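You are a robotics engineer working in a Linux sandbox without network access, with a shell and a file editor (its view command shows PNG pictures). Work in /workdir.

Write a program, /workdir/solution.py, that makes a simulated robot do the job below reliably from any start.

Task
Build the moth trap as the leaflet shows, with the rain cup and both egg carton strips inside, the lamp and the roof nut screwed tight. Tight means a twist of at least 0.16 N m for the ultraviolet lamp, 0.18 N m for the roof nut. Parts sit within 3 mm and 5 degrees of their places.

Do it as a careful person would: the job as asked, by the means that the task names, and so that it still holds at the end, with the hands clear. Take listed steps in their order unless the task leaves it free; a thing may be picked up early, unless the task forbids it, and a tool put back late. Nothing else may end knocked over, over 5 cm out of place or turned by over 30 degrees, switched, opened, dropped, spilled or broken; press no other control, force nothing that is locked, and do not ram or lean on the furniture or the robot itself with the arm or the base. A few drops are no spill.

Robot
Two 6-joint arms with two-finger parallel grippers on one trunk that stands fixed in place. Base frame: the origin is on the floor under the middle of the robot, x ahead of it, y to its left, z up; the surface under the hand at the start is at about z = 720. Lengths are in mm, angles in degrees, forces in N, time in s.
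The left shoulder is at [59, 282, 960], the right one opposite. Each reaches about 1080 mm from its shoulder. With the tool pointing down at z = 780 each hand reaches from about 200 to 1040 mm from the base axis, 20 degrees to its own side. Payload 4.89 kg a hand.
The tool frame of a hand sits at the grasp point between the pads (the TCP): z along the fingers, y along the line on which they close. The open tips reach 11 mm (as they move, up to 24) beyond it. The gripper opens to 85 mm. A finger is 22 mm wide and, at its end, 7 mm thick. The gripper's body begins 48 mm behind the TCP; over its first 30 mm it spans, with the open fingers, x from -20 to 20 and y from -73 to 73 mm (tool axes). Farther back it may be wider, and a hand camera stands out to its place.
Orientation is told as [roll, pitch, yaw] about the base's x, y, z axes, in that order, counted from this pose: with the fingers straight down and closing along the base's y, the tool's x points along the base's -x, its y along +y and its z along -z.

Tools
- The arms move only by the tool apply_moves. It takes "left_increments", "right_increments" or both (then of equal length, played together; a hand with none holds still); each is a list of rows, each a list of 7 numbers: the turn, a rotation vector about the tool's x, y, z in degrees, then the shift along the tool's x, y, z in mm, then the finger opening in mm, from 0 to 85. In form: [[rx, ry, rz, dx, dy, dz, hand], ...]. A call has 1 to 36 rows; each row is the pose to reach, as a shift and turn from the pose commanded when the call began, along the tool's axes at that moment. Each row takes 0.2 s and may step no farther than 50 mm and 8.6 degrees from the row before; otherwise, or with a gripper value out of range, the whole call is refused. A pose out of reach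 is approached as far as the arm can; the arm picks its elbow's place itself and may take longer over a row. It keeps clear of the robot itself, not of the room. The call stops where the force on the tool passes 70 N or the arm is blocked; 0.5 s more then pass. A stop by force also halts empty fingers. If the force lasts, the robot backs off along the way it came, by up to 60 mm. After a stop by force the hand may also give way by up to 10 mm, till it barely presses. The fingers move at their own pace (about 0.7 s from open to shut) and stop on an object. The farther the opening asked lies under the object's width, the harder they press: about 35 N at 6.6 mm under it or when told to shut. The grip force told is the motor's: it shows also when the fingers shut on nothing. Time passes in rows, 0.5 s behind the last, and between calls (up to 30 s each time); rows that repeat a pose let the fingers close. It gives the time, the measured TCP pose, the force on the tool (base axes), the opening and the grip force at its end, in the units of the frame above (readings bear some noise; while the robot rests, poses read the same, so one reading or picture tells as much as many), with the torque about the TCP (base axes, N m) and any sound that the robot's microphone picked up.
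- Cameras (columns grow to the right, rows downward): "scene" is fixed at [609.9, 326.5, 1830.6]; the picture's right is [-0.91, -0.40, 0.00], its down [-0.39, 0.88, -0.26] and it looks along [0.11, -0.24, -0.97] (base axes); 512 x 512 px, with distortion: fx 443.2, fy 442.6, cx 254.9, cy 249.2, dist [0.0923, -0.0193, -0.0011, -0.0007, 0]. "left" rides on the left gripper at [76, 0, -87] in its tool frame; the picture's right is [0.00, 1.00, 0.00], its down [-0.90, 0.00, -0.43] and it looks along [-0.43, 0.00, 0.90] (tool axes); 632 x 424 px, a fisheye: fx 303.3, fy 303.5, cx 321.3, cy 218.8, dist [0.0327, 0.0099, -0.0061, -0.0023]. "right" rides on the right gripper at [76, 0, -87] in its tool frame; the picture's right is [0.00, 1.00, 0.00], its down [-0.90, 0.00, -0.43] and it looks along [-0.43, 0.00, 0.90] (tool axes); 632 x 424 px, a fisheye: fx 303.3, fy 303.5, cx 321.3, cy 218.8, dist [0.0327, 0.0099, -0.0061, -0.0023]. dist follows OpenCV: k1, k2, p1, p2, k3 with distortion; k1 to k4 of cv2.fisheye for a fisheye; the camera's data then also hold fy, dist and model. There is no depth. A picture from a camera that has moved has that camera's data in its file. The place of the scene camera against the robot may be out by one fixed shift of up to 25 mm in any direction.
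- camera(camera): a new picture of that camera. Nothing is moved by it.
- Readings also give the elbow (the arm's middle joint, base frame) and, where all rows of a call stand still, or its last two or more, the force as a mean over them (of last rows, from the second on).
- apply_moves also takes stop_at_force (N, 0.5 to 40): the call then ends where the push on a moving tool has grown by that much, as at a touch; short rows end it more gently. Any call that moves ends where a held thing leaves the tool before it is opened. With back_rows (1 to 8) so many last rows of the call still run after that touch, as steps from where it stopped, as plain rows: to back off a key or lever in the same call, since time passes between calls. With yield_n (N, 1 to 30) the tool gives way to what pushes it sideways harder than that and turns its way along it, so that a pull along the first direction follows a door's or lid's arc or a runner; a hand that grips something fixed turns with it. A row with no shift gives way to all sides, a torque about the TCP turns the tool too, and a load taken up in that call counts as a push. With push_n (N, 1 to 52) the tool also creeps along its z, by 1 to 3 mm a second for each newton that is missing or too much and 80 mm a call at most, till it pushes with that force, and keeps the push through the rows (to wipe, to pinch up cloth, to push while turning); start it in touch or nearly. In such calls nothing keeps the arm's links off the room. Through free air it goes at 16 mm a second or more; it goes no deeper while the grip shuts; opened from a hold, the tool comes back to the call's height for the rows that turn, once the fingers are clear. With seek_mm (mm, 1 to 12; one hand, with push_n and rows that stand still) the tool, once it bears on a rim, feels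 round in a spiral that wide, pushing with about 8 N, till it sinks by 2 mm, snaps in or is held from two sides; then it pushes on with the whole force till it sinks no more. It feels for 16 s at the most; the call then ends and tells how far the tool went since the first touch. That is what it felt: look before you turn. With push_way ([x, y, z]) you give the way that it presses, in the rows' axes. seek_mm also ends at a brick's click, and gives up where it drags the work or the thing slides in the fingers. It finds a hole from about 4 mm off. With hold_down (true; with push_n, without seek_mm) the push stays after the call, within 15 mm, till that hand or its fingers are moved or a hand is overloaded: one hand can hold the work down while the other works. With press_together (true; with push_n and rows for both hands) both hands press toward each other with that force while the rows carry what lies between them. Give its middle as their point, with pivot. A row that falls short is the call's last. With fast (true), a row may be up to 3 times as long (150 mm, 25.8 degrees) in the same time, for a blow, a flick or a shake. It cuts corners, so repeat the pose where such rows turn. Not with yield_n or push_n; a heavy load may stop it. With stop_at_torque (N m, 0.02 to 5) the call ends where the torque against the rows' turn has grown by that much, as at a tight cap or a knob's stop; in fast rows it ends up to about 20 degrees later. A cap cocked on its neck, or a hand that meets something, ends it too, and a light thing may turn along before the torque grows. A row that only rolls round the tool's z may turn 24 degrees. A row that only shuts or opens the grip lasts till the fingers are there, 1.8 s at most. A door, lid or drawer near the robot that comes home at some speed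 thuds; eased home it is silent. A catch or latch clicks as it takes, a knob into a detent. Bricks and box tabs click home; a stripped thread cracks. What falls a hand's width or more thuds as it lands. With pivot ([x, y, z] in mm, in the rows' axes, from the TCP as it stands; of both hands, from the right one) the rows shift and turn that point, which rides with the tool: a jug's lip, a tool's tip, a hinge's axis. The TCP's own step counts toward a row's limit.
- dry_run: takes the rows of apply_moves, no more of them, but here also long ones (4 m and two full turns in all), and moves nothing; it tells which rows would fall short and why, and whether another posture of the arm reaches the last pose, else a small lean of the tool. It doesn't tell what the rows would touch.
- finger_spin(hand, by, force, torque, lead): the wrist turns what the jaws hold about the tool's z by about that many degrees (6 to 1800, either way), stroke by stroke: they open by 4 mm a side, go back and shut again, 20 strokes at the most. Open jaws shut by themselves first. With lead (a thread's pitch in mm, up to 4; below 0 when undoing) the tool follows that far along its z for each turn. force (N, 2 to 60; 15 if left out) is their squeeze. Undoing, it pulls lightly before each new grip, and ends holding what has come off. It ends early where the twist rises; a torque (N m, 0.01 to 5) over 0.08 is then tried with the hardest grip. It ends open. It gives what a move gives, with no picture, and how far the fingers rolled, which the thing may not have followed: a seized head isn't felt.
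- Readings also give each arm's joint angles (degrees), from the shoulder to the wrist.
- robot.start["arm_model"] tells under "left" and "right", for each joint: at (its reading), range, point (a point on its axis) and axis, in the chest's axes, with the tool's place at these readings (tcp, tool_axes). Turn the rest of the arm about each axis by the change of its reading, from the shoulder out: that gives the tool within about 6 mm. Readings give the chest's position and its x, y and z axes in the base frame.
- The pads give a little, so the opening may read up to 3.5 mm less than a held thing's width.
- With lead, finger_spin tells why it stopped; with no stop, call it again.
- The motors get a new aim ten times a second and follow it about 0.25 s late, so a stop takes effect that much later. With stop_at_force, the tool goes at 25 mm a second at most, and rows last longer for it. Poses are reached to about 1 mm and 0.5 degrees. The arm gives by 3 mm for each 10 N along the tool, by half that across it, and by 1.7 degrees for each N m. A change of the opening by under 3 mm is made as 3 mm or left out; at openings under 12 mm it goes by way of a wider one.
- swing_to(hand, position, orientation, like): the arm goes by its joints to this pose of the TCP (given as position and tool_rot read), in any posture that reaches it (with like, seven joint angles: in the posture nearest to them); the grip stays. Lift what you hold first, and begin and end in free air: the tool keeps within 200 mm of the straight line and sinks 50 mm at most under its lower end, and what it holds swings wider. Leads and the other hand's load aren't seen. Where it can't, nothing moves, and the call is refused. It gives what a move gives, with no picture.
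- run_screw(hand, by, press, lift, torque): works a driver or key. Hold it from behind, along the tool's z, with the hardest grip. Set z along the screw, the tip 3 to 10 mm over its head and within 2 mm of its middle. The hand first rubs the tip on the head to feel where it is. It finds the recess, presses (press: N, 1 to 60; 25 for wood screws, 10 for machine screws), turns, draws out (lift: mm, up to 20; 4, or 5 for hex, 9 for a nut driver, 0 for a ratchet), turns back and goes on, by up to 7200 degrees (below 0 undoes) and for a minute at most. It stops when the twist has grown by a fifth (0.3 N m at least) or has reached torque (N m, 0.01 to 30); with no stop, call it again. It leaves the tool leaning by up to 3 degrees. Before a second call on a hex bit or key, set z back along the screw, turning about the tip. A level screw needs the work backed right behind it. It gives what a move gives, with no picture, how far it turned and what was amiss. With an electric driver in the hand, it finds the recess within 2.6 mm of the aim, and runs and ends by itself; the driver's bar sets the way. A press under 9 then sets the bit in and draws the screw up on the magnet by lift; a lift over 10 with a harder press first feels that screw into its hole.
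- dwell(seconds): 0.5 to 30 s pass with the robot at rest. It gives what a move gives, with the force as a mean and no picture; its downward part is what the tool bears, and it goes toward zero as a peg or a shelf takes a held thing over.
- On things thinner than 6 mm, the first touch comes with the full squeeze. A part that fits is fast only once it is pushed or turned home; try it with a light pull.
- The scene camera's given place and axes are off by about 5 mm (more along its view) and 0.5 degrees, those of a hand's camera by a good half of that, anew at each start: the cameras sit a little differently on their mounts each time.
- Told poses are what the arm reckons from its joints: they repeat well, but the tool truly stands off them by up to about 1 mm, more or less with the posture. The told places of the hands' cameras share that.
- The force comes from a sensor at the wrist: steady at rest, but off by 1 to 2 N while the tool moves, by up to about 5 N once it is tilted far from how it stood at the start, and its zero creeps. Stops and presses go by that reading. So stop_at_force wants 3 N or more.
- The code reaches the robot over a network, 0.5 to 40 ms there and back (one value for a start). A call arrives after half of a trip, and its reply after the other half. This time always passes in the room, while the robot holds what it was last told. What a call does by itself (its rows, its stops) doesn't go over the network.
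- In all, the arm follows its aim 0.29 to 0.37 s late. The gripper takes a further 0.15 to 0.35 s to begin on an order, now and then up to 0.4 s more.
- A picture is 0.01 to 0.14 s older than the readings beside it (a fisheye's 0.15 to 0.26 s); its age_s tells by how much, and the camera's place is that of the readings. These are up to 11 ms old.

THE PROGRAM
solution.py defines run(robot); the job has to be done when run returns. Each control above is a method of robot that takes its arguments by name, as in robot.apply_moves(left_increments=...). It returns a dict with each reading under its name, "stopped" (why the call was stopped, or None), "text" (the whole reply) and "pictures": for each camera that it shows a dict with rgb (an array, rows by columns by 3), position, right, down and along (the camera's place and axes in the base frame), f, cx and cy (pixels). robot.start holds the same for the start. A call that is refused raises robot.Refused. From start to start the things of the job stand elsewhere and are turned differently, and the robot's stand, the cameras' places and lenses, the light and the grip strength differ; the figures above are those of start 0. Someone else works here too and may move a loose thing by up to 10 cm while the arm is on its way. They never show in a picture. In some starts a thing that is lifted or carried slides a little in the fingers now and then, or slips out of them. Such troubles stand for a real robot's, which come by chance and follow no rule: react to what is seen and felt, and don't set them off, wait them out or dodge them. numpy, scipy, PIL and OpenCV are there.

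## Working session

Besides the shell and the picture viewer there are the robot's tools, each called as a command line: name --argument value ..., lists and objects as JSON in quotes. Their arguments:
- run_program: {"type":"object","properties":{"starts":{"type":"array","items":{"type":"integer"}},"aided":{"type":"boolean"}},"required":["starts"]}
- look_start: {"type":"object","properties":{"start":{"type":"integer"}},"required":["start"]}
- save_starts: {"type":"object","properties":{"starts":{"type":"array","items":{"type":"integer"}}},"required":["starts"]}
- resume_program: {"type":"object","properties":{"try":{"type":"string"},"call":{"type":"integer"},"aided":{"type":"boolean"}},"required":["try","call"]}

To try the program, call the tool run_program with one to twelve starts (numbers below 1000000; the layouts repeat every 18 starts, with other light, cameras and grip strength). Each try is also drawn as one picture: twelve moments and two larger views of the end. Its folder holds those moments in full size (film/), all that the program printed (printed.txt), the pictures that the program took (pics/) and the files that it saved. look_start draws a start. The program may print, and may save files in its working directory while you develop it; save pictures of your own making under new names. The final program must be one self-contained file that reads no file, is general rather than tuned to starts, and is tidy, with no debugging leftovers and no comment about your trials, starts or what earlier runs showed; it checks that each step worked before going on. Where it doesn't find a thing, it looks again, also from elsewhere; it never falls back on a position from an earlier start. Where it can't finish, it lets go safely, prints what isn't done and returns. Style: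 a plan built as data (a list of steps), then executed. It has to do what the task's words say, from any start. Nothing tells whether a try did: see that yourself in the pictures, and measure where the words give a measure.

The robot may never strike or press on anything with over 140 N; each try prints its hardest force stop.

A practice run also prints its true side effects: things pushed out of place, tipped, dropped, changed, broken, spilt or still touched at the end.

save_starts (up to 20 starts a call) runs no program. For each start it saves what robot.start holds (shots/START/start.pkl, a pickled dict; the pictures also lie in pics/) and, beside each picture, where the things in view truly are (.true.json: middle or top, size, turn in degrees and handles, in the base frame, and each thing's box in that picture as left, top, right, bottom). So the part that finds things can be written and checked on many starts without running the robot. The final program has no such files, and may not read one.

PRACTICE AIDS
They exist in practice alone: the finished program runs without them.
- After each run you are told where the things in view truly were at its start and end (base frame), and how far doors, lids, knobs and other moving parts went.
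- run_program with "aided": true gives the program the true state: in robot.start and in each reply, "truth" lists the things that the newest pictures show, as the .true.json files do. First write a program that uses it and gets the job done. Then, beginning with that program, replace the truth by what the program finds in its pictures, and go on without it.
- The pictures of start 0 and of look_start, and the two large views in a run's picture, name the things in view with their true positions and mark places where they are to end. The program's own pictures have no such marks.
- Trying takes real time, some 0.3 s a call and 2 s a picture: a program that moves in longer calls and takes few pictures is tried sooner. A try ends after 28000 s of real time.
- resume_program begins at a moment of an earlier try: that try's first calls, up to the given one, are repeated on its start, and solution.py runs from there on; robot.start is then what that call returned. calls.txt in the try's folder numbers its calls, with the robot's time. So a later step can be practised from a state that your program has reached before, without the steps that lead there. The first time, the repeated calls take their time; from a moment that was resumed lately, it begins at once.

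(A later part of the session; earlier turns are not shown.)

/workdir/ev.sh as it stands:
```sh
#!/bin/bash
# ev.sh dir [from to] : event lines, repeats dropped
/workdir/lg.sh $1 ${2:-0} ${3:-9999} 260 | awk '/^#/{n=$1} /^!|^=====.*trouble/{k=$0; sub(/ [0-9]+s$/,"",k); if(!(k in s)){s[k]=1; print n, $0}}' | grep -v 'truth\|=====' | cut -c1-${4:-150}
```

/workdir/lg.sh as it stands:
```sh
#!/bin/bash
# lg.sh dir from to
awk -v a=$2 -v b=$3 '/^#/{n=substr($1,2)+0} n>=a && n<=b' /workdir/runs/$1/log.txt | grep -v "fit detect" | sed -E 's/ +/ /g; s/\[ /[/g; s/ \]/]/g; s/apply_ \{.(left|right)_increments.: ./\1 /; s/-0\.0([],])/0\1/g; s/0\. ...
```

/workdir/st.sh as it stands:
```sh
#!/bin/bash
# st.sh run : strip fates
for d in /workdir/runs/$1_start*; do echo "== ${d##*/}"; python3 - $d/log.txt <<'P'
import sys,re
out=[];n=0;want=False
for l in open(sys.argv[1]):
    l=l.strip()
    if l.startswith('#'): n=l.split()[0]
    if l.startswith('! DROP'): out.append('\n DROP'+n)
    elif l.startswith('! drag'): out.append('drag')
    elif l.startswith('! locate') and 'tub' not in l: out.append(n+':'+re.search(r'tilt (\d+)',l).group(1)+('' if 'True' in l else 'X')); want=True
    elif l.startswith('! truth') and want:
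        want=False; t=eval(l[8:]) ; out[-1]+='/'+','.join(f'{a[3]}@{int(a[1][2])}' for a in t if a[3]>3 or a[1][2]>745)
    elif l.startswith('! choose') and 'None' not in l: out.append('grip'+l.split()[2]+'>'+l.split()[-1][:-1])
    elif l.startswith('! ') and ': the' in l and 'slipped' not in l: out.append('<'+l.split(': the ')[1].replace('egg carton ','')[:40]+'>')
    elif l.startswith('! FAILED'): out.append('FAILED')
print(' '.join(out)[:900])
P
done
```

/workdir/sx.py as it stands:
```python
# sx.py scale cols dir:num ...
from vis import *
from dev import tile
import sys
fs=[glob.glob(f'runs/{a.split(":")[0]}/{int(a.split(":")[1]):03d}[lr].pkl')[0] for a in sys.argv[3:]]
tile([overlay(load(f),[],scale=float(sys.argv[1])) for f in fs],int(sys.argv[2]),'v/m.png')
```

```bash
cd /workdir && ./st.sh 036; n=$(./ev.sh 036_start52 | grep -m1 'was stopped' | cut -d' ' -f1 | tr -d '#'); ./lg.sh 036_start52 $((n-5)) $((n)) 200 | grep -v '====\|truth'
```

```text
== 036_start51

 DROP#100 #108:0/ 
 DROP#120 #130:115/116@740 grip29>90 <strip cannot be reached> #146:116/116@741 grip29>90 <strip cannot be reached> #161:116/116@740 grip29>90 <strip cannot be reached> #176:116/117@741 grip29>90 <strip cannot be reached> #196:116/116@740 grip56>64 #222:107/107@734 grip29>90 <strip cannot be reached> #237:107/107@734 grip29>90 <strip cannot be reached> #252:107/107@734 grip29>90 <strip cannot be reached> FAILED
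== 036_start52
<left arm was stopped: stopped in row 12 >
== 036_start56

 DROP#77 #85:1/0@751 grip29>0 #108:0/ 
 DROP#120 #128:55/60@748 grip56>55 #151:0/ 
 DROP#163 #171:1/0@751 grip29>0 #194:0/
== 036_start59

 DROP#89 #97:0/ 
 DROP#109 #119:0X/107@734 #125:0X/107@734 #131:0X/107@734 #137:0X/107@734 #144:104/107@734 grip29>0 #169:0/ 
 DROP#181 #191:1X/108@736 #197:1X/108@736 #203:1X/108@736 #212:114/108@736 grip29>90 #235:101/107@734 grip29>0 <left arm fell short of its aim> #249:103/107@734 grip29>0 <left arm fell short of its aim> #263:103/107@734 grip29>0 <left arm fell short of its aim> #277:103/107@734 grip29>0 <left arm fell short of its aim> #291:103/107@734 grip29>0 <left arm fell short of its aim> #305:101/107@734 grip29>0 #332:0/
== 036_start63

 DROP#84 #92:96/97@745 grip56>84 #111:0/ 
 DROP#123 #131:59/60@778 grip56>59 #154:0/ 
 DROP#228 #238:14/14@751 grip29>0 #263:0/
#128 look 128l
#129 t239 left 3r [0,0,-0.8,75.7,-1.2,0,50]'} -> p[654.9 -142.5 883.8] rot[0.1 -0.1 -70.5] F[-0.5 0.4 -0.2] T[-0.07 -0.06 0.] gap50.3 gf0.1 
#130 t240 left 3r [0.1,0.1,-0.3,0.2,0,78.5,50]'} -> p[655.1 -143. 805.2] rot[-0.1 0.1 -70.] F[-1. 0.8 0.2] T[-0.11 -0.12 0.01] gap50.3 gf0.1 
#131 look 131l
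 fit refine1 strip s0.77/105 at [654.9 -141.8 720.2] yaw 19.5 d[0.1 0.6 0.8 0. 0. -0.3]
 fit refine2 strip s0.74/206 at [655. -142.2 719.3] yaw 19.6 d[-0. 0.2 -0.1 -0. 0. -0.2]
#132 t242 left 2r [-0.1,-0.1,0.4,0.8,0.2,0,29.0]'} -> p[655.6 -141.3 805.2] rot[-0.1 0.1 -70.5] F[-0.6 0.5 0.] T[-0.09 -0.08 0.01] gap29.2 gf0.0 
#133 t245 left 12r [-0.1,-0.1,-0.1,-0.7,-0.8,32.0,29.0]','stop_at_force': 6} -> p[654.8 -143.1 774.3] rot[-0.1 0.1 -70.5] F[-0.9 0.8 -0.1] T[-0.11 -0.12 -0.01] gap28.9 gf0.1 stopped in row 12 (left ha
! lay egg carton strip 2 in its fence: the left arm was stopped: stopped in row 12 (left hand): the force on the tool changed by as much as was asked; the commanded pose now lies on the row's line,as 
```

```bash
cd /workdir && ./lg.sh 036_start51 130 260 215 | grep -B4 'cannot be reached' | grep -v '^--\|^!\|look' | sed -E 's/stopped in row ([0-9]+).*/STOP\1/; s/T\[[^]]*\]//' | grep 'STOP'; grep '^! choose' runs/036_start51/log.txt | grep -v None | sed -E 's/ +/ /g'; python sx.py 0.66 3 036_start51:133 036_start51:225 036_start51:240 036_start59:119 036_start59:191 036_start59:197
```

```text
#137 t273 left 16r [-0.3,0,-0.3,-0.3,-0.3,9.9,29.0]','stop_at_force': 4} -> p[769.2 62. 761.8] rot[-0.2 -2.7 -9.4] F[-0.2 0.1 1.5]  gap28.8 gf0.1 STOP5
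#153 t324 left 16r [0.1,-0.2,0,-0.7,0.2,10.3,29.0]','stop_at_force': 4} -> p[765.1 25.9 762.7] rot[-0.5 4.3 -9.3] F[-1. 0.8 0.9]  gap28.8 gf0.0 STOP5
#168 t373 left 16r [-0.1,0.1,0.1,-0.5,-0.1,10.5,29.0]','stop_at_force': 4} -> p[776.2 97.3 761.4] rot[0.2 4.5 -9.] F[-0.2 1.2 0.4]  gap28.3 gf0.0 STOP7
#185 t425 right 16r [-0.1,0.2,0.2,-2.0,-0.3,9.9,29.0]','stop_at_force': 4} -> p[773.4 61.5 762.1] rot[-0.5 11. -9.] F[-0.2 -1.3 0.9]  gap28.8 gf0.0 STOP4
#229 t548 right 16r [-0.3,0.1,0,0.5,-0.2,10.3,29.0]','stop_at_force': 4} -> p[693. -90.3 755.9] rot[-0.2 -7.7 -69.1] F[0.5 -1.3 0.8]  gap29.1 gf0.0 STOP5
#244 t594 right 16r [0.3,-0.1,-0.3,-0.1,0,10.1,29.0]','stop_at_force': 4} -> p[658.6 -103.9 755.9] rot[0.5 -7. -69.3] F[-0.2 -0.4 0.4]  gap29.1 gf0.0 STOP5
#259 t639 right 18r [0,0.1,-0.4,-0.1,-0.3,11.6,29.0]','stop_at_force': 4} -> p[727.1 -80.4 757.3] rot[-0.3 0.6 -69.5] F[-0.9 -0.3 1.2]  gap28.8 gf0.0 STOP5
! choose 29 14 40 0s ('left', 'lean', 3, 22, 'to', array([855., 620., 737.]), 90)
! choose 29 10 40 0s ('left', 'lean', 4, 30, 'to', array([855., 620., 737.]), 90)
! choose 29 6 40 0s ('left', 'lean', 4, 30, 'to', array([852., 610., 737.]), 90)
! choose 29 4 40 0s ('right', 'lean', 12, 38, 'to', array([ 720., -112., 737.]), 90)
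! choose 56 10 36 0s ('right', 'lean', 11, 11, 'to', array([ 706., -129., 744.]), 64)
! choose 29 97 40 1s ('right', 'lean', 7, 10, 'to', array([ 852., -296., 737.]), 90)
! choose 29 86 40 1s ('right', 'lean', 7, 10, 'to', array([ 897., -406., 737.]), 90)
! choose 29 75 40 1s ('right', 'lean', 1, 18, 'to', array([ 852., -296., 737.]), 90)
```

```bash
cd /workdir && ./lg.sh 036_start59 235 242 330 | grep -v '====\|truth' | sed -E 's/T\[[^]]*\]//' | tail -5; ./lg.sh 036_start59 346 362 200 | grep -v '====\|truth' | sed -E 's/T\[[^]]*\]//'; ls runs/036_start51/*[lr].pkl | xargs -n1 basename | tr '\n' ' ' | cut -c300-800
```

```text
#239 t608 left 6r [0,-0.1,-0.1,-152.1,21.7,133.0,85.0]'} -> p[637.8 -277.2 915.6] rot[0.9 49.6 -146.1] F[2.3 0.1 -1.5]  gap85.1 gf0.1 left hand out of reach,approached as far as the arm can: row 3 (row 3: the arm would meet the other arm; short by 19.0 mm and 0.0 degrees)
#240 t609 left 4r [0,-0.1,-0.1,-74.7,10.6,65.4,85.0]'} -> p[637.7 -277.2 915.9] rot[0.9 49.5 -146.1] F[2.3 0.2 -1.4]  gap85.1 gf0.0 left hand out of reach,approached as far as the arm can: row 1 (row 1: the arm would meet the other arm; short by 33.0 mm and 0.0 degrees)
! lay egg carton strip 1 in its fence: the left arm fell short of its aim
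#241 t610 left 4r [0,0,0,78.4,-10.9,-68.7,85.0]'} -> p[629.8 -267.3 1020.3] rot[0.9 49.5 -146.1] F[2.7 0.1 -2.]  gap85.1 gf0.0 
#242 t616 left 26r [62.4,-17.9,-134.9,197.0,-724.0,219.7,85.0]'} -> p[479.6 499.5 1018.6] rot[-0.1 0. 0.] F[0.5 -1.3 -0.4]  gap85.1 gf0.0 
#346 look 346r
#347 t933 right 3r [-0.1,0,0.5,27.6,-1.5,0.3,0]'} -> p[696.8 154.6 869.2] rot[-0.2 -0.1 112.3] F[-0.2 0. -0.1]  gap22.0 gf37.5 
#348 t934 right 5r [-0.1,0,0,0.2,-0.3,73.3,0]'} -> p[697.1 155.1 795.6] rot[-0.2 -0.1 112.3] F[0.5 -0.4 0.]  gap22.0 gf37.0 
#349 look 349r
 fit refine1 tub s1.00/50 at [716.2 108.1 720.2] yaw 22.4 d[-0.3 -0.4 -1. -0. -0. 0.1]
 fit refine2 tub s0.90/118 at [716. 108.9 720.3] yaw 22.2 d[-0.2 0.4 -0.8 0. 0. -0.1]
#350 t936 right 2r [-0.1,0,0.1,0,0.1,6.5,0]'} -> p[697. 155.2 788.9] rot[0.3 -0.3 111.9] F[0.3 -0.4 -0.2]  gap22.0 gf37.7 
#351 t939 right 21r [0.4,0.2,-0.3,0.3,-0.1,19.3,0]','stop_at_force': 5} -> p[697.4 155.4 778.7] rot[0.1 -0.2 111.9] F[0.3 -0.6 1.]  gap22.0 gf37.9 stopped in row 15 (right hand): th
 left 5 [0.3 0.3 0.6 0.1 0.2 -0.3] F [0.3 -0.6 1.] T [0.07 -0.05 -0.02] True
#352 t941 right 2r [0,0,0,0,0,0,29.0]'} -> p[697.3 155.4 778.8] rot[0.1 -0.2 111.9] F[0.3 -0.1 0.4]  gap28.4 gf0.0 
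#353 t943 right 7r [0,0,0,-0.1,0.1,-42.0,29.0]'} -> p[697.2 155.3 820.5] rot[0.1 -0.2 111.9] F[-0.5 -0.2 -0.6]  gap28.8 gf0.1 
#354 look 354r
#355 t945 right 3r [0,0,0,-0.2,0.1,-60,85.0]'} -> p[697.1 155.1 880.2] rot[-0.1 -0.2 111.9] F[-0.2 -0.5 0.1]  gap84.7 gf0.1 
#356 t946 right 3r [-0.2,0,0,-76.8,1.0,0,85.0]'} -> p[666.6 226.3 880.5] rot[0. -0.1 111.9] F[0.2 -0.9 -0.8]  gap84.7 gf0.0 
#357 look 357r
 fit confir2 strip s0.44/128 at [697.9 153.4 726.3] yaw 22.1 d[0.1 -1.9 2. 0. -0.7 -0.1]
 fit confir2 strip s0.48/131 at [697.9 153.6 726.] yaw 22.4 d[0.1 -1.7 1.8 -0.3 -0.8 0.2]
 fit confir2 strip s0.43/127 at [698. 153.4 726.1] yaw 22.1 d[0.1 -2. 1.7 -0.1 -2.8 -0.]
 fit confir2 strip s0.44/142 at [698.4 152.1 726.2] yaw 22.4 d[0.1 -3.4 1.8 -5.2 -0.6 0.3]
 fit confir2 strip s0.45/132 at [697.9 153.4 726.3] yaw 22.1 d[0.1 -2. 2. -0. 1.4 -0.]
#358 t948 right 2r [0,0,0,0,0,-6.1,85.0]'} -> p[667.4 225.4 887.1] rot[0.3 0. 111.8] F[0.1 -0.5 0.1]  gap84.7 gf0.2 
#359 t953 right 24r [32.1,-7.9,150.6,549.0,-138.6,-0.2,85.0]'} -> p[1002. -231.4 885.8] rot[0.3 -24.1 -41.4] F[0.3 1.4 -0.3]  gap84.7 gf0.1 
#360 look 360r
#361 t954 right 3r [-0.1,0.1,-0.9,69.7,36.9,-31.0,50]'} -> p[969.6 -152.2 885.4] rot[-0.3 -24.1 -40.5] F[0.6 0.6 -0.2]  gap49.9 gf0.0 
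#362 t956 right 3r [-0.3,0.1,-0.1,31.1,-0.9,70.2,50]'} -> p[968.7 -153.3 809.1] rot[0.2 -24. -40.7] F[0.4 0.3 0.4]  gap49.9 gf0.1 
8r.pkl 126l.pkl 128l.pkl 130l.pkl 133l.pkl 142l.pkl 144l.pkl 146l.pkl 149l.pkl 157l.pkl 159l.pkl 161l.pkl 164l.pkl 172l.pkl 174l.pkl 176l.pkl 181r.pkl 192l.pkl 194l.pkl 196l.pkl 201r.pkl 212r.pkl 218r.pkl 220r.pkl 222r.pkl 225r.pkl 233r.pkl 235r.pkl 237r.pkl 240r.pkl 248r.pkl 250r.pkl 252r.pkl 255r.pkl 
```

```bash
cd /workdir && wc -l src/p*.py && cat src/p1_geometry.py src/p2*.py
```

```text
   467 src/p1_geometry.py
   457 src/p2_vision.py
   146 src/p3_hand.py
   270 src/p4_bench.py
   446 src/p5_handling.py
   204 src/p6_job.py
    92 src/p7_plan.py
  2082 total
"""Builds the moth trap of the leaflet with two arms and their hand cameras.

The parts are found by colour and measured by fitting their edges in the pictures.  The
job is a list of steps (see make_plan); each step is checked, and tried again if it failed.
Lengths are in mm, angles in degrees, forces in N; poses are 4 x 4 matrices in the base frame.
"""
import math
import re
from dataclasses import dataclass, field, replace
from functools import lru_cache
from itertools import product
from typing import Callable, Optional

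import cv2
import numpy as np
from scipy.ndimage import binary_fill_holes, gaussian_filter1d
from scipy.spatial.transform import Rotation


class Trouble(Exception):
    """Something did not go as it should; the step may be tried again."""


class Lost(Trouble):
    """A part is not where it should be; it is marked to be looked for."""

    def __init__(self, part, words):
        super().__init__(f'the {part.shape.name} {words}')
        part.lost = True


# ---------------------------------------------------------------- poses

TOOL_DOWN = np.diag([-1.0, 1.0, -1.0, 1.0])


def shift(x=0.0, y=0.0, z=0.0):
    pose = np.eye(4)
    pose[:3, 3] = x, y, z
    return pose


def turn(x=0.0, y=0.0, z=0.0):
    """The turn by a rotation vector."""
    pose = np.eye(4)
    pose[:3, :3] = Rotation.from_rotvec([x, y, z], degrees=True).as_matrix()
    return pose


def nudge(six):
    return shift(*six[:3]) @ turn(*six[3:])


def six_of(pose):
    return np.r_[pose[:3, 3], Rotation.from_matrix(pose[:3, :3]).as_rotvec(degrees=True)]


def inverse(pose):
    back = np.eye(4)
    back[:3, :3] = pose[:3, :3].T
    back[:3, 3] = -pose[:3, :3].T @ pose[:3, 3]
    return back


def carried(pose, points):
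    return points @ pose[:3, :3].T + pose[:3, 3]


def upright(x, y, z, yaw):
    return shift(x, y, z) @ turn(z=yaw)


def tool_pose(x, y, z, yaw, lean=0.0):
    """Fingers down and the camera looking towards yaw; lean tips the fingers that way too."""
    return upright(x, y, z, yaw) @ turn(y=-lean) @ TOOL_DOWN


def yaw_of(pose):
    """Heading of a part's x axis or of a tool, read from the y axis."""
    return math.degrees(math.atan2(-pose[0, 1], pose[1, 1]))


def tilt_of(pose):
    return math.degrees(math.acos(min(1.0, abs(pose[2, 2]))))


def twist_and_tip(tool):
    """A tool's attitude as a turn about the vertical, and the rotation vector that then tips it."""
    axis = np.cross([0, 0, -1], tool[:3, 2])
    tip = axis * tilt_of(tool) / max(1e-9, np.linalg.norm(axis))
    return yaw_of(turn(*-tip) @ tool), tip


def wrap(angle, period=360.0):
    return (angle + period / 2) % period - period / 2


def apart(a, b):
    """Level distance between two poses."""
    return math.hypot(*(a[:2, 3] - b[:2, 3]))


# ---------------------------------------------------------------- shapes of the parts

# An edge sample is a row: point, tangent, outward direction, cue.  A cue tells how the
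# inside differs from the outside, as weights on log RGB of which any one may hold.
ANY, DARK, GREY, GREEN, YELLOW, RED, PURPLE = range(7)
_LIGHT, _COOL = np.full(3, 0.2), np.array([-1.0, 0.0, 1.0])
CUES = np.array([[_LIGHT, -_LIGHT, _COOL / 2, -_COOL / 2],
                 [-_LIGHT * 2] * 4,
                 [_COOL, _COOL, _LIGHT, _LIGHT],
                 [[-1, 1, 0]] * 4,
                 [[0.5, 0.5, -1]] * 4,
                 [[1, -1, 0]] * 4,
                 [[0, -1, 1]] * 4])


def segment(a, b, outward, cue, spacing=3.5):
    a, b = np.array(a, float), np.array(b, float)
    length = np.linalg.norm(b - a)
    count = max(2, round(length / spacing))
    along = (np.arange(count)[:, None] + 0.5) / count
    return np.c_[a + along * (b - a), np.tile(np.r_[(b - a) / length, outward, cue], (count, 1))]


def circle(radius, z, cue):
    angle = np.linspace(0, 2 * np.pi, int(14 + 1.3 * radius), endpoint=False)
    c, s, zero = np.cos(angle), np.sin(angle), 0 * angle
    return np.c_[radius * c, radius * s, zero + z, -s, c, zero, c, s, zero, zero + cue]


def drum_sides(radius, z0, z1, eye, cue):
    """The two straight outlines of an upright cylinder."""
    distance = math.hypot(eye[0], eye[1])
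    if distance < 1.6 * radius:
        return np.zeros((0, 10))
    middle, half = math.atan2(eye[1], eye[0]), math.acos(radius / distance)
    normals = [np.array([math.cos(a), math.sin(a), 0]) for a in (middle - half, middle + half)]
    return np.vstack([segment(radius * n + [0, 0, z0], radius * n + [0, 0, z1], n, cue, 2.5) for n in normals])


def drum_outline(radius, z0, z1, eye, cue):
    """The whole outline of an upright cylinder."""
    top, foot = circle(radius, z1, cue), circle(radius, z0, cue)
    facing = top[:, 6:8] @ eye[:2] > radius
    return np.vstack([top[facing != (eye[2] > z1)], foot[facing != (eye[2] < z0)],
                      drum_sides(radius, z0 + 1, z1 - 1, eye, cue) if z1 - z0 > 5 else top[:0]])


def block_outline(box, eye, cue, trim):
    """The outline of a box (x0, x1, y0, y1, z0, z1), without the last bit at the corners."""
    span = np.reshape(box, (3, 2)).astype(float)
    facing = np.c_[eye < span[:, 0], eye > span[:, 1]]
    edges = [np.zeros((0, 10))]
    for axis, u, v in ((0, 1, 2), (1, 0, 2), (2, 0, 1)):
        for i, j in ((0, 0), (0, 1), (1, 0), (1, 1)):
            if facing[u, i] == facing[v, j] or span[axis, 1] - span[axis, 0] < 3 * trim:
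                continue
            ends, outward = np.zeros((2, 3)), np.zeros(3)
            ends[:, axis], ends[:, u], ends[:, v] = span[axis] + [trim, -trim], span[u, i], span[v, j]
            outward[u], outward[v] = 2 * i - 1, 2 * j - 1
            edges.append(segment(*ends, outward, cue))
    return np.vstack(edges)


def repeated(edges_of, eye, angles):
    """The edges of one sector of a part, turned to each of the angles."""
    out = []
    for angle in angles:
        spin = turn(z=angle)[:3, :3]
        edges = np.vstack(edges_of(spin.T @ eye))
        out.append(np.c_[(edges[:, :9].reshape(-1, 3) @ spin.T).reshape(-1, 9), edges[:, 9]])
    return np.vstack(out)


def tub_edges(eye):
    return block_outline((-89.6, 89.6, -89.6, 89.6, 0, 74), eye, GREEN, 7)


def fence_edges(eye):
    def half(_):
        long_sides = [segment((s * 16, y, 8), (s * 52, y, 8), (0, 1, 0), ANY) for s in (-1, 1) for y in (29.5, 70.5)]
        return long_sides + [segment((s * 57.5, 35, 8), (s * 57.5, 65, 8), (s, 0, 0), ANY) for s in (-1, 1)]
    return repeated(half, eye, (0, 180))


def lid_edges(eye):
    def quarter(e):
        edges = []
        for s in (-1, 1):
            edges.append(segment((78.7, s * 9, 30.3), (78.7, s * 75, 30.3), (-1, 0, 0), DARK, 4.5))
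            if e[0] < 88:
                edges.append(segment((91, s * 9, 30.3), (91, s * 87, 30.3), (1, 0, 0), DARK, 6))
            if s * e[1] < 5:
                edges.append(segment((32, s * 5.4, 45), (70, s * 5.4, 45), (0, s, 0), DARK))
            elif s * e[1] > 9:
                edges.append(segment((32, s * 5.4, 21.3), (55, s * 5.4, 21.3), (0, s, 0), DARK))
        return edges
    hub = circle(16, 56, DARK)
    return np.vstack([repeated(quarter, eye, (0, 90, 180, 270)), hub[hub[:, 6:8] @ eye[:2] < 16],
                      circle(6.9, 56, DARK)])


CONES = (-36, 0, 36)        # where they stand along a strip


def strip_edges(eye):
    from_above = eye[2] > 0.5 * np.linalg.norm(eye)

    def half(e):
        edges = [np.zeros((0, 10))]
        if e[1] > 18 and (from_above or e[2] < 0):
            edges.append(segment((-50, 17.8, 10.3 * from_above), (50, 17.8, 10.3 * from_above), (0, 1, -1), ANY, 5))
        for x in CONES:
            if (e[1] < 8) == (e[2] > 38.5):
                edges.append(segment((x - 7, 8.5, 38.5), (x + 7, 8.5, 38.5), (0, 1, 1), ANY, 2))
            if e[0] < x + 28:
                edges.append(segment((x + 8.8, -7, 38.5), (x + 8.8, 7, 38.5), (1, 0, 1), ANY, 2.5))
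            for s in (-1, 1):
                if e[1] > 15 and (s * x <= 0 or not from_above):
                    top, neck, foot = [(x + s * u, v, z) for u, v, z in ((9, 8.8, 37), (11.5, 11.5, 24.4), (16.8, 16.7, 10.3))]
                    edges += [segment(top, neck, (s, 0, 0), ANY), segment(neck, foot, (s, 0, 0), ANY)]
        return edges
    return np.vstack([block_outline((-55, 55, -17.8, 17.8, 0, 10.3), eye, GREY, 3.5), repeated(half, eye, (0, 180))])


def cup_edges(eye):
    foot = drum_sides(11.9, 2, 15, eye, YELLOW) if eye[2] > 70 else np.vstack([drum_outline(11.9, 0, 17, eye, YELLOW), circle(3.5, 0, DARK)])
    return np.vstack([drum_outline(17.9, 18, 34, eye, YELLOW), circle(14, 34, DARK), foot])


def nut_edges(eye):
    return np.vstack([drum_outline(13.8, 6, 16, eye, RED), circle(3.2, 16, DARK)])


def roof_edges(eye):
    return np.vstack([drum_outline(80, 0, 3, eye, GREY), circle(17, 20, ANY), drum_sides(17, 6, 18, eye, ANY),
                      circle(3.2, 20, DARK)])


def lamp_edges(eye):
    return np.vstack([drum_sides(12.2, 30, 76, eye, PURPLE), circle(13.9, 92, ANY), circle(13.9, 78.5, ANY),
                      drum_sides(13.9, 80, 91, eye, ANY), circle(12.2, 27.7, ANY), drum_sides(13.9, 14, 26, eye, ANY),
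                      drum_sides(2.8, 96, 119, eye, ANY)])


def vane_edges(eye):
    edges = block_outline((-28.5, 28.5, -1.55, 1.55, 0, 96), eye, GREY, 4)
    edges[edges[:, 5] != 0, 9] = ANY        # its faces may lie in shade
    return edges


def row_edges(eye):
    """The four vanes as they stand in their rack."""
    return np.vstack([vane_edges(eye - [0, y, 0]) + np.r_[0, y, np.zeros(8)] for y in RACK_SLOTS])


def rack_edges(_):
    """The slots and the socket in the rack's top."""
    edges = [circle(7, 24, DARK) + np.r_[0, RACK_SOCKET, np.zeros(8)]]
    for y, s in [(y, s) for y in RACK_SLOTS for s in (-1, 1)]:
        edges += [segment((-26, y + s * 1.9, 24), (26, y + s * 1.9, 24), (0, s, 0), DARK),
                  segment((s * 29.7, y - 1, 24), (s * 29.7, y + 1, 24), (s, 0, 0), DARK, 0.7)]
    return np.vstack(edges)


def pad_edges(_):
    """The pads of the open gripper, in the tool frame."""
    edges = []
    for s in (-1, 1):
        edges += [segment((-10.7, s * 42.55, -20), (-10.7, s * 42.55, 2), (-1, 0, 0), DARK, 1.8),
                  segment((-7, s * 42.55, 10.08), (8, s * 42.55, 10.08), (0, 0, 1), DARK, 1.4),
                  segment((11, s * 43, 6.85), (11, s * 48, 6.85), (0, 0, 1), ANY, 0.6),
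                  segment((11, s * 49.17, -3), (11, s * 49.17, 5.5), (0, s, 0), ANY, 1.2),
                  segment((11, s * 44.13, -25), (11, s * 44.13, 5), (0, -s, 0), ANY, 2.6),
                  segment((11, s * 44.3, -27.12), (11, s * 48.3, -27.12), (0, 0, -1), ANY, 0.7)]
    return np.vstack(edges)


@dataclass
class Grip:
    """How a kind of part is held."""
    width: float                # of the part between the pads
    opening: float              # of the fingers before and after
    squeeze: float              # how far under the width they are sent
    tips: float                 # height of the finger tips on the part
    yaws: tuple = tuple(range(0, 360, 15))
    offsets: tuple = (0,)       # of the fingers from the part's middle, along the line on which they close


@dataclass(eq=False)
class Shape:
    """A kind of part.  Its frame lies in the middle of its foot, with z up."""
    name: str
    edges: Callable             # gives its edge samples, as seen from a point
    solids: list                # boxes (x0, x1, y0, y1, z0, z1) and cylinders (radius, z0, z1)
    half: tuple = (0, 0)        # half its length and width; one number: its radius
    height: float = 0
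    period: float = 0           # the turn after which it looks the same; 0: round
    colour: str = 'grey'
    levels: tuple = ()          # heights at which that colour fills its outline
    stands: float = 0           # how far over the table its foot is at first
    grip: Optional[Grip] = None
    coloured: tuple = ()        # the solids that have the colour, if not all have
    deck: float = 0             # the height of a flat top that other parts can stand on
    proof: float = 0.55         # the share of its edges that a picture must show


def mirrored(*boxes):
    return [b for x0, x1, y0, y1, z0, z1 in boxes for b in (
        (x0, x1, y0, y1, z0, z1), (-x1, -x0, y0, y1, z0, z1), (y0, y1, x0, x1, z0, z1), (y0, y1, -x1, -x0, z0, z1))]


TUB = Shape('tub', tub_edges, mirrored((86, 89, -89, 89, 0, 73.5)), (90, 90), 74, 90, 'green', (4, 72), 0,
            Grip(4, 26, 4, 46, (0, 90, 180, 270), (-88, 88)))
LID = Shape('funnel lid', lid_edges,
            [(15.6, 21, 55.6), (-84, 84, -84, 84, 12, 13)] + mirrored((20, 85, -5, 5, 22, 44.6), (80, 90.4, -90.4, 90.4, 27.5, 29.8)),
            (91, 91), 56, 90, 'grey', (28,), 0, Grip(32, 52, 8, 46, (0, 90, 180, 270)))
STRIP = Shape('egg carton strip', strip_edges,
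              [(-54, 54, -17, 17, 0.5, 7.5)] + [(x - w, x + w, -w, w, 0, z) for x in CONES for w, z in ((7.8, 38), (10.5, 24), (12, 14))],
              (55, 18), 40, 180, 'grey', (8,), 0, Grip(22.3, 29, 22.3, 30, (90, 270)), proof=0.46)
CUP = Shape('rain cup', cup_edges, [(11.3, 0.5, 19), (17.3, 18.5, 33.5)], (18,), 34, 0, 'yellow', (20, 33), 0, Grip(36, 52, 3, 16))
NUT = Shape('roof nut', nut_edges, [(13.3, 6.5, 15.5)], (14,), 16, 0, 'red', (7, 15), 0, Grip(28, 46, 8, 4.5))
ROOF = Shape('rain roof', roof_edges, [(79.4, 0.3, 2.6), (16.5, 2, 19.6)], (80,), 20, 0, 'grey', (2,), 0,
             Grip(34, 54, 7, 5), deck=3)
LAMP = Shape('ultraviolet lamp', lamp_edges, [(6, 0.5, 13), (13.4, 12.5, 27.3), (11.7, 27, 79), (13.4, 79, 91.6), (2.3, 91, 122)],
             (14,), 122, 0, 'purple', (36, 62), 12, Grip(28, 42, 8, 70), ((12, 28, 78),))
VANE = Shape('vane', vane_edges, [(-28, 28, -1.2, 1.2, 0, 95.5)], (28.5, 1.5), 96, 180, 'grey', (26, 88), 6,
             Grip(3, 22, 3, 58, (0, 180)), proof=0.6)
RACK_SLOTS, RACK_SOCKET = (-36, 6, 48, 90), -88       # where the vanes and the lamp stand along the rack
RACK = Shape('vane rack', rack_edges, [(-35, 35, -109, 109, 0, 23)], (36, 110), 24, 360, deck=24, proof=0.4)
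BY_ITS_EDGES = Grip(57, 66, 8, 58, (90, 270))          # how a fallen vane is held
BY_ANY_CONE = replace(STRIP.grip, offsets=CONES)       # how a fallen strip is held,
CROSSWISE = Grip(37, 56, 5, 0)                         # and how where its cones cannot be reached
END_FOR_END = shift(z=VANE.height) @ turn(x=180)       # a vane is the same either way up
ROW = Shape('row of vanes', row_edges, [(-28, 28, y - 1.2, y + 1.2, 0, 95.5) for y in RACK_SLOTS])
FENCES = Shape('fences', fence_edges, TUB.solids)
PADS = Shape('finger pads', pad_edges, [])


@dataclass(eq=False)
class Part:
    shape: Shape
    pose: np.ndarray
    fitted: bool = False        # it sits in its place in the trap
    lost: bool = False          # it has to be looked for
    fallen: bool = False        # it does not stand upright on the table or in its rack
< truncated lines 357-668 >
...+ offset / prior ** 2)
    return step


@dataclass
class Fit:
    shape: Shape
    pose: np.ndarray
    expected: int               # edge samples in view
    count: int                  # those of them that were found where they belong

    @property
    def support(self):
        return self.count / max(1, self.expected)

    @property
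    def good(self):
        return self.support > self.shape.proof and self.count >= 16

    @property
    def score(self):
        return self.support * math.sqrt(self.count)


def fit(views, shape, guess, freedom=STANDING, span=8, others=()):
    """The pose near the guess at which the part's edges lie on those in the pictures."""
    offset = np.zeros(6)
    for width in [w for w in (24, 16, 12, 8, 8, 5, 5, 3.5) if w <= span] + [2.5, 2.5]:
        matches = [match(view, shape, guess @ nudge(offset), width, others) for view in views]
        terms = [m.slopes(lambda d, m=m: inverse(m.view.pose) @ guess @ nudge(offset + d)) for m in matches]
        misses, slopes = np.concatenate([t[0] for t in terms]), np.vstack([t[1] for t in terms])
        step = robust_step(misses, slopes, width / 2, freedom, offset)
        offset = offset + step
    count = int((np.abs(misses + slopes @ step) < 1.0).sum())
    return Fit(shape, guess @ nudge(offset), sum(m.expected for m in matches), count)


def outline_mask(shape, yaw, margin, size):
    """The part's outline from above, widened by a margin, on a map of size by size pixels."""
    x, y = (np.indices((size, size)) - size // 2) * CELL
    return (level_distance(shape.half, np.dstack([x, y]) @ turn(z=yaw)[:2, :2]) <= margin).astype(np.float32)


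def candidates(views, shape, z, area, count, others):
    """Upright poses with the foot at z where the colours suggest such a part, best first."""
    x, y = np.arange(area[0] + CELL / 2, area[1], CELL), np.arange(area[2] + CELL / 2, area[3], CELL)
    weights, filled = 0, 0
    for view in views:
        seen, coloured = np.min([view.from_above(z + level, area, shape.colour) for level in shape.levels], axis=0)
        eye = view.pose[:3, 3]
        weight = ((1 + ((x[:, None] - eye[0]) ** 2 + (y - eye[1]) ** 2) / (eye[2] - z) ** 2) ** -2).astype(np.float32)
        weights, filled = weights + weight * seen, filled + weight * coloured
    filled = filled / np.maximum(weights, 1e-9)
    empty = (weights > 0) - filled
    size = 2 * int((np.linalg.norm(shape.half) + 24) / CELL) + 1
    yaws = np.arange(0, shape.period, 6.0) if shape.period else [0.0]
    scores = []
    for yaw in yaws:
        core = outline_mask(shape, yaw, 1.0, size)
        ring = outline_mask(shape, yaw, 18, size) - outline_mask(shape, yaw, 6, size)
        inside, around = [cv2.filter2D(m, -1, k / k.sum(), borderType=cv2.BORDER_CONSTANT)
                          for m, k in ((filled, core), (empty, ring))]
        scores.append(inside * around ** 3)
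    best, which = np.max(scores, 0), np.argmax(scores, 0)
    for other in others:
        if not other.fitted or (other.shape is TUB and z < other.pose[2, 3] + 15):
            best[np.hypot(x[:, None] - other.pose[0, 3], y - other.pose[1, 3]) < max(min(other.shape.half), 16) + 6] = 0
    poses = []
    while len(poses) < count and best.max() > 0.06:
        i, j = np.unravel_index(best.argmax(), best.shape)
        poses.append(upright(x[i], y[j], z, yaws[which[i, j]]))
        best[np.hypot(x[:, None] - x[i], y - y[j]) < max(22, 0.8 * max(shape.half))] = 0
    return poses


def share_in_view(view, shape, pose):
    return view.shows(carried(pose, shape.edges(carried(inverse(pose), view.pose[:3, 3]))[:, :3])).mean()


def best_views(views, shape, pose, count):
    """Those views that show the part whole and from near."""
    return sorted(views, key=lambda v: -share_in_view(v, shape, pose) ** 2 / np.linalg.norm((v.pose - pose)[:3, 3]))[:count]


def detect(views, shape, z, area=FIELD, count=1, others=()):
    """Fits of up to count such parts that stand with their feet at z, best first."""
    fits = []
    for guess in candidates(views, shape, z, area, 2 * count + 2, others):
        chosen = best_views(views, shape, guess, 3)
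        tries = [fit(chosen, shape, guess @ shift(*offset), STANDING, 8, others) for offset in ((0, 0), (-7, 0), (7, 0), (0, -7), (0, 7))]
        found = max(tries, key=lambda f: f.support)
        if found.good and apart(found.pose, guess) < 18 and max(share_in_view(v, shape, guess) for v in chosen) > 0.6:
            fits.append(found)
    kept = [other for other in others if other.shape is shape]
    known = len(kept)
    for found in sorted(fits, key=lambda f: -f.score):
        if all(level_distance(shape.half, (inverse(k.pose) @ found.pose)[:3, 3]) > 10 for k in kept):
            kept.append(found)
    return kept[known:known + count]


class Backdrop:
    """A picture cast onto the table's level: 1 where it shows an unknown thing of a part's colour,
    -1 where it shows something else, and 0 where it cannot tell."""
    CELL = 1.25

    def __init__(self, view, shape, table, area, others, bare):
        seen, coloured = view.from_above(table, area, shape.colour, self.CELL)
        self.eye, self.corner = view.pose[:3, 3], np.array([area[0], area[2], table]) + [self.CELL / 2, self.CELL / 2, 0]
        cells = np.indices(seen[::2, ::2].shape).reshape(2, -1).T * 2 * self.CELL
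        points = self.corner + np.c_[cells, np.zeros(len(cells))]
        known = np.any([hidden(self.eye, points, o.pose, grown(o.shape.solids, 2)) for o in others], axis=0)
        plain = ~known & (bare(points) | (shape.colour != 'grey'))
        plain = cv2.resize(plain.reshape(seen[::2, ::2].shape).astype(np.float32), seen.shape[::-1])
        self.map = coloured * (plain if shape.colour == 'grey' else 1) - (seen - coloured) * plain

    def spots(self, size, count):
        """Places on the table where the picture shows most of such a thing, each with how much."""
        heat = cv2.GaussianBlur(self.map.clip(0, 1), (0, 0), size / self.CELL)
        for _ in range(count):
            i, j = np.unravel_index(heat.argmax(), heat.shape)
            yield heat[i, j], self.corner + [i * self.CELL, j * self.CELL, 0]
            cv2.circle(heat, (int(j), int(i)), int(3 * size / self.CELL), 0, -1)

    def cast(self, points, z):
        """Where the lines of sight through the points meet this level."""
        return self.eye + (points - self.eye) * ((self.eye[2] - z) / (self.eye[2] - points[..., 2:]))

    def covered(self, points):
        """The sum of the map over the outline of these points."""
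        cells = (self.cast(points, self.corner[2]) - self.corner)[:, :2] / self.CELL
        low = np.maximum(cells.min(0).astype(int), 0)
        patch = self.map[low[0]:max(0, int(cells[:, 0].max()) + 2), low[1]:max(0, int(cells[:, 1].max()) + 2)]
        if not patch.size:
            return 0.0
        outline = cv2.convexHull((16 * (cells - low)[:, ::-1]).astype(np.int32))
        return float((patch * cv2.fillConvexPoly(np.zeros(patch.shape, np.uint8), outline, 1, cv2.LINE_4, 4)).sum())


def poses_by_outline(backdrops, shape, table):
    """Poses, in any attitude, in which the part's outline covers what the backdrops show, best first."""
    random = np.random.default_rng(0)
    hull = corners(shape.coloured or shape.solids)
    middle = (hull.max(0) + hull.min(0)) / 2
    hull, whole = hull - middle, corners(shape.solids) - middle

    def rated(pose):
        pose[2, 3] += max(0, table - carried(pose, whole)[:, 2].min())
        return sum(backdrop.covered(carried(pose, hull)) for backdrop in backdrops), pose

    size = np.ptp(hull, axis=0).mean() / 3
    spots = sorted([(*spot, backdrop) for backdrop in backdrops for spot in backdrop.spots(size, 2)], key=lambda s: -s[0])
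    results = []
    for _, spot, backdrop in [spot for spot in spots if spot[0] > 0.12][:4]:
        tries = []
        for attitude in Rotation.random(250, random).as_matrix():
            pose, z = np.eye(4), table - (whole @ attitude[2]).min() + max(0, random.uniform(-60, 60))
            pose[:3, :3], pose[:3, 3] = attitude, backdrop.cast(spot, z)
            tries.append(rated(pose))
        for best in sorted(tries, key=lambda t: -t[0])[:4]:
            for spread in np.geomspace(1, 0.1, 260):
                change = random.normal(size=6) * spread * [size, size, size, 25, 25, 25] * (random.random(6) < 0.5)
                best = max(best, rated(best[1] @ nudge(change)), key=lambda t: t[0])
            results.append(best)
    return [pose @ shift(*-middle) for _, pose in sorted(results, key=lambda t: -t[0])]


def detect_fallen(views, shape, table, area, others, bare):
    """Fits of a part that may lie in any attitude; bare tells which points are over the table."""
    if shape is VANE:
        return detect_vanes(views, table, others, bare)
    backdrops = [Backdrop(view, shape, table, area, others, bare) for view in views]
    hull = corners(shape.coloured or shape.solids)
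    middle = (hull.max(0) + hull.min(0)) / 2
    turns = {STRIP: [turn(x=angle) for angle in range(0, 360, 90)],
             LID: [turn(x=flip) @ turn(z=spin) for flip in (0, 180) for spin in range(0, 90, 15)]}.get(shape, [turn(), turn(x=180)])
    least = 0.25 * np.prod(np.sort(np.ptp(hull, axis=0))[1:]) / Backdrop.CELL ** 2
    fits = []
    for guess in [pose @ shift(*middle) @ t @ shift(*-middle) for pose in poses_by_outline(backdrops, shape, table)[:8] for t in turns]:
        if guess[2, 2] > 0 or shape is not LID:
            rough = fit(views, shape, guess, 2 * LOOSE, 8, others)
            if rough.support > 0.3 and sum(b.covered(carried(rough.pose, hull)) for b in backdrops) > least * len(views):
                fits.append(fit(views, shape, rough.pose, LOOSE, 5, others))
    return [f for f in fits if f.good and f.count > 60 and Part(shape, f.pose).bottom > table - 6 and bare(Part(shape, f.pose).middle)]


def poses_by_face(views):
    """Poses in which a vane's face would show as one of the even patches in the views."""
    face = np.array([[-1, 0, 0], [1, 0, 0], [1, 0, 1], [-1, 0, 1]]) * [VANE.half[0], 0, VANE.height]
    for view in views:
        for quad in [np.roll(quad, first, axis=0) for quad in view.even_patches() for first in (0, 1)]:
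            _, spins, places, misses = cv2.solvePnPGeneric(face, quad, np.eye(3), None, flags=cv2.SOLVEPNP_IPPE)
            for spin, place, miss in zip(spins, places, misses):
                if miss * view.focal[0] < 5:
                    yield view.pose @ nudge(np.r_[place[:, 0], np.degrees(spin[:, 0])])


def detect_vanes(views, table, others, bare):
    """Fits of a vane that may lie in any attitude."""
    def possible(pose, leeway):
        vane, face = Part(VANE, pose), carried(pose, lattice((-28, 28), (0, 0), (0, 96), spacing=12))
        borne = vane.bottom < table + leeway or room_around(face - [0, 0, leeway], others) < leeway
        return (borne and vane.bottom > table - leeway and bare(vane.middle)
                and all(np.linalg.norm(vane.middle - other.middle) > 14 for other in others if other.shape is VANE))
    rough = [fit(views, VANE, guess, 2 * LOOSE, 12, others) for guess in poses_by_face(views) if possible(guess, 25)]
    fits = [fit(views, VANE, found.pose, LOOSE, 5, others) for found in rough if found.support > 0.45]
    return [found for found in fits if found.support > 0.78 and found.count > 120 and possible(found.pose, 4)]


def learn_table_colour(views):
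    """The commonest warm tone at the table's level is the table's."""
    x, y = np.meshgrid(np.arange(620, 1050, 8.0), np.arange(-450, 550, 8.0))
    points = np.c_[x.ravel(), y.ravel(), np.full(x.size, TABLE_GUESS)]
    tones = []
    for view in views:
        u, v = view.project(points)[view.shows(points)].round().astype(int).T
        tones.append(view.tones()[v, u])
    tones = np.vstack(tones)
    tone = np.median(tones[tones[:, 0] > np.percentile(tones[:, 0], 35)], axis=0)
    views[0].lens.table_colour = np.median(tones[np.abs(tones[:, 0] - tone[0]) < 0.06], axis=0)


def find_pads(views):
    """A first measure of how one hand's camera sits, from where it shows the open finger pads."""
    lens, prior = views[0].lens, MOUNTING * [1, 1, 1, 0.1, 0.1, 0.1]
    tries = []
    for start in ((0, 0, 0), (0, -4, 0), (0, 4, 0), (-4, 0, 0), (4, 0, 0), (0, 0, -6), (0, 0, 6)):
        lens.error = np.r_[start, 0, 0, 0].astype(float)
        for width in (16, 12, 8, 5, 3.5, 2.5):
            terms = [match(view, PADS, view.tool, width).slopes(
                lambda d, view=view: inverse(view.told @ nudge(lens.error + d)) @ view.tool) for view in views]
            misses, slopes = np.concatenate([t[0] for t in terms]), np.vstack([t[1] for t in terms])
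            lens.error = lens.error + robust_step(misses, slopes, width / 2, prior, lens.error)
        tries.append(((np.abs(misses) < 0.7).sum(), lens.error))
    lens.error = max(tries, key=lambda t: t[0])[1]


def calibrate(views, parts, table):
    """Works out how one hand's camera sits, from its finger pads and from parts that it saw from
    several sides.  Gives the height of the table."""
    lens = views[0].lens
    feet = [upright(*p.pose[:2, 3], table + p.shape.stands, yaw_of(p.pose)) for p in parts]
    prior = np.r_[MOUNTING, np.tile(POSTURE, len(views)), np.tile(STANDING, len(parts)), 3]
    state = np.zeros(len(prior))
    blocks = state[:-1].reshape(-1, 6)      # the camera, each view's posture, each part; then the table
    blocks[0] = lens.error
    for width in (5, 3.5, 2.5, 2, 2):
        rows = []
        for i, view in enumerate(views, 1):
            pads = match(view, PADS, view.tool, width)
            miss, slope = pads.slopes(lambda d: inverse(view.told @ nudge(blocks[0] + d)) @ view.tool)
            rows.append(np.c_[miss, np.ones(len(miss)), slope, np.zeros((len(miss), len(state) - 6))])
            for j, (part, foot) in enumerate(zip(parts, feet), 1 + len(views)):
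                def seen(camera=0.0, posture=0.0, place=0.0):
                    eye = view.tool @ nudge(blocks[i] + posture) @ inverse(view.tool) @ view.told @ nudge(blocks[0] + camera)
                    return inverse(eye) @ shift(z=state[-1]) @ foot @ nudge(blocks[j] + place)
                pairs = match(view, part.shape, view.pose @ seen(), width, [p for p in parts if p is not part])
                if len(pairs.points) >= 12:
                    slope = np.zeros((len(pairs.points), len(blocks), 6))
                    for k, name in ((0, 'camera'), (i, 'posture'), (j, 'place')):
                        miss, slope[:, k] = pairs.slopes(lambda d: seen(**{name: d}))
                    rows.append(np.c_[miss, np.full(len(miss), 0.3), slope.reshape(len(miss), -1), slope[:, j, 2]])
        rows = np.vstack(rows)
        state += robust_step(rows[:, 0], rows[:, 2:], width / 2, prior, state, rows[:, 1])
        lens.error = blocks[0].copy()
    return table + state[-1]
```

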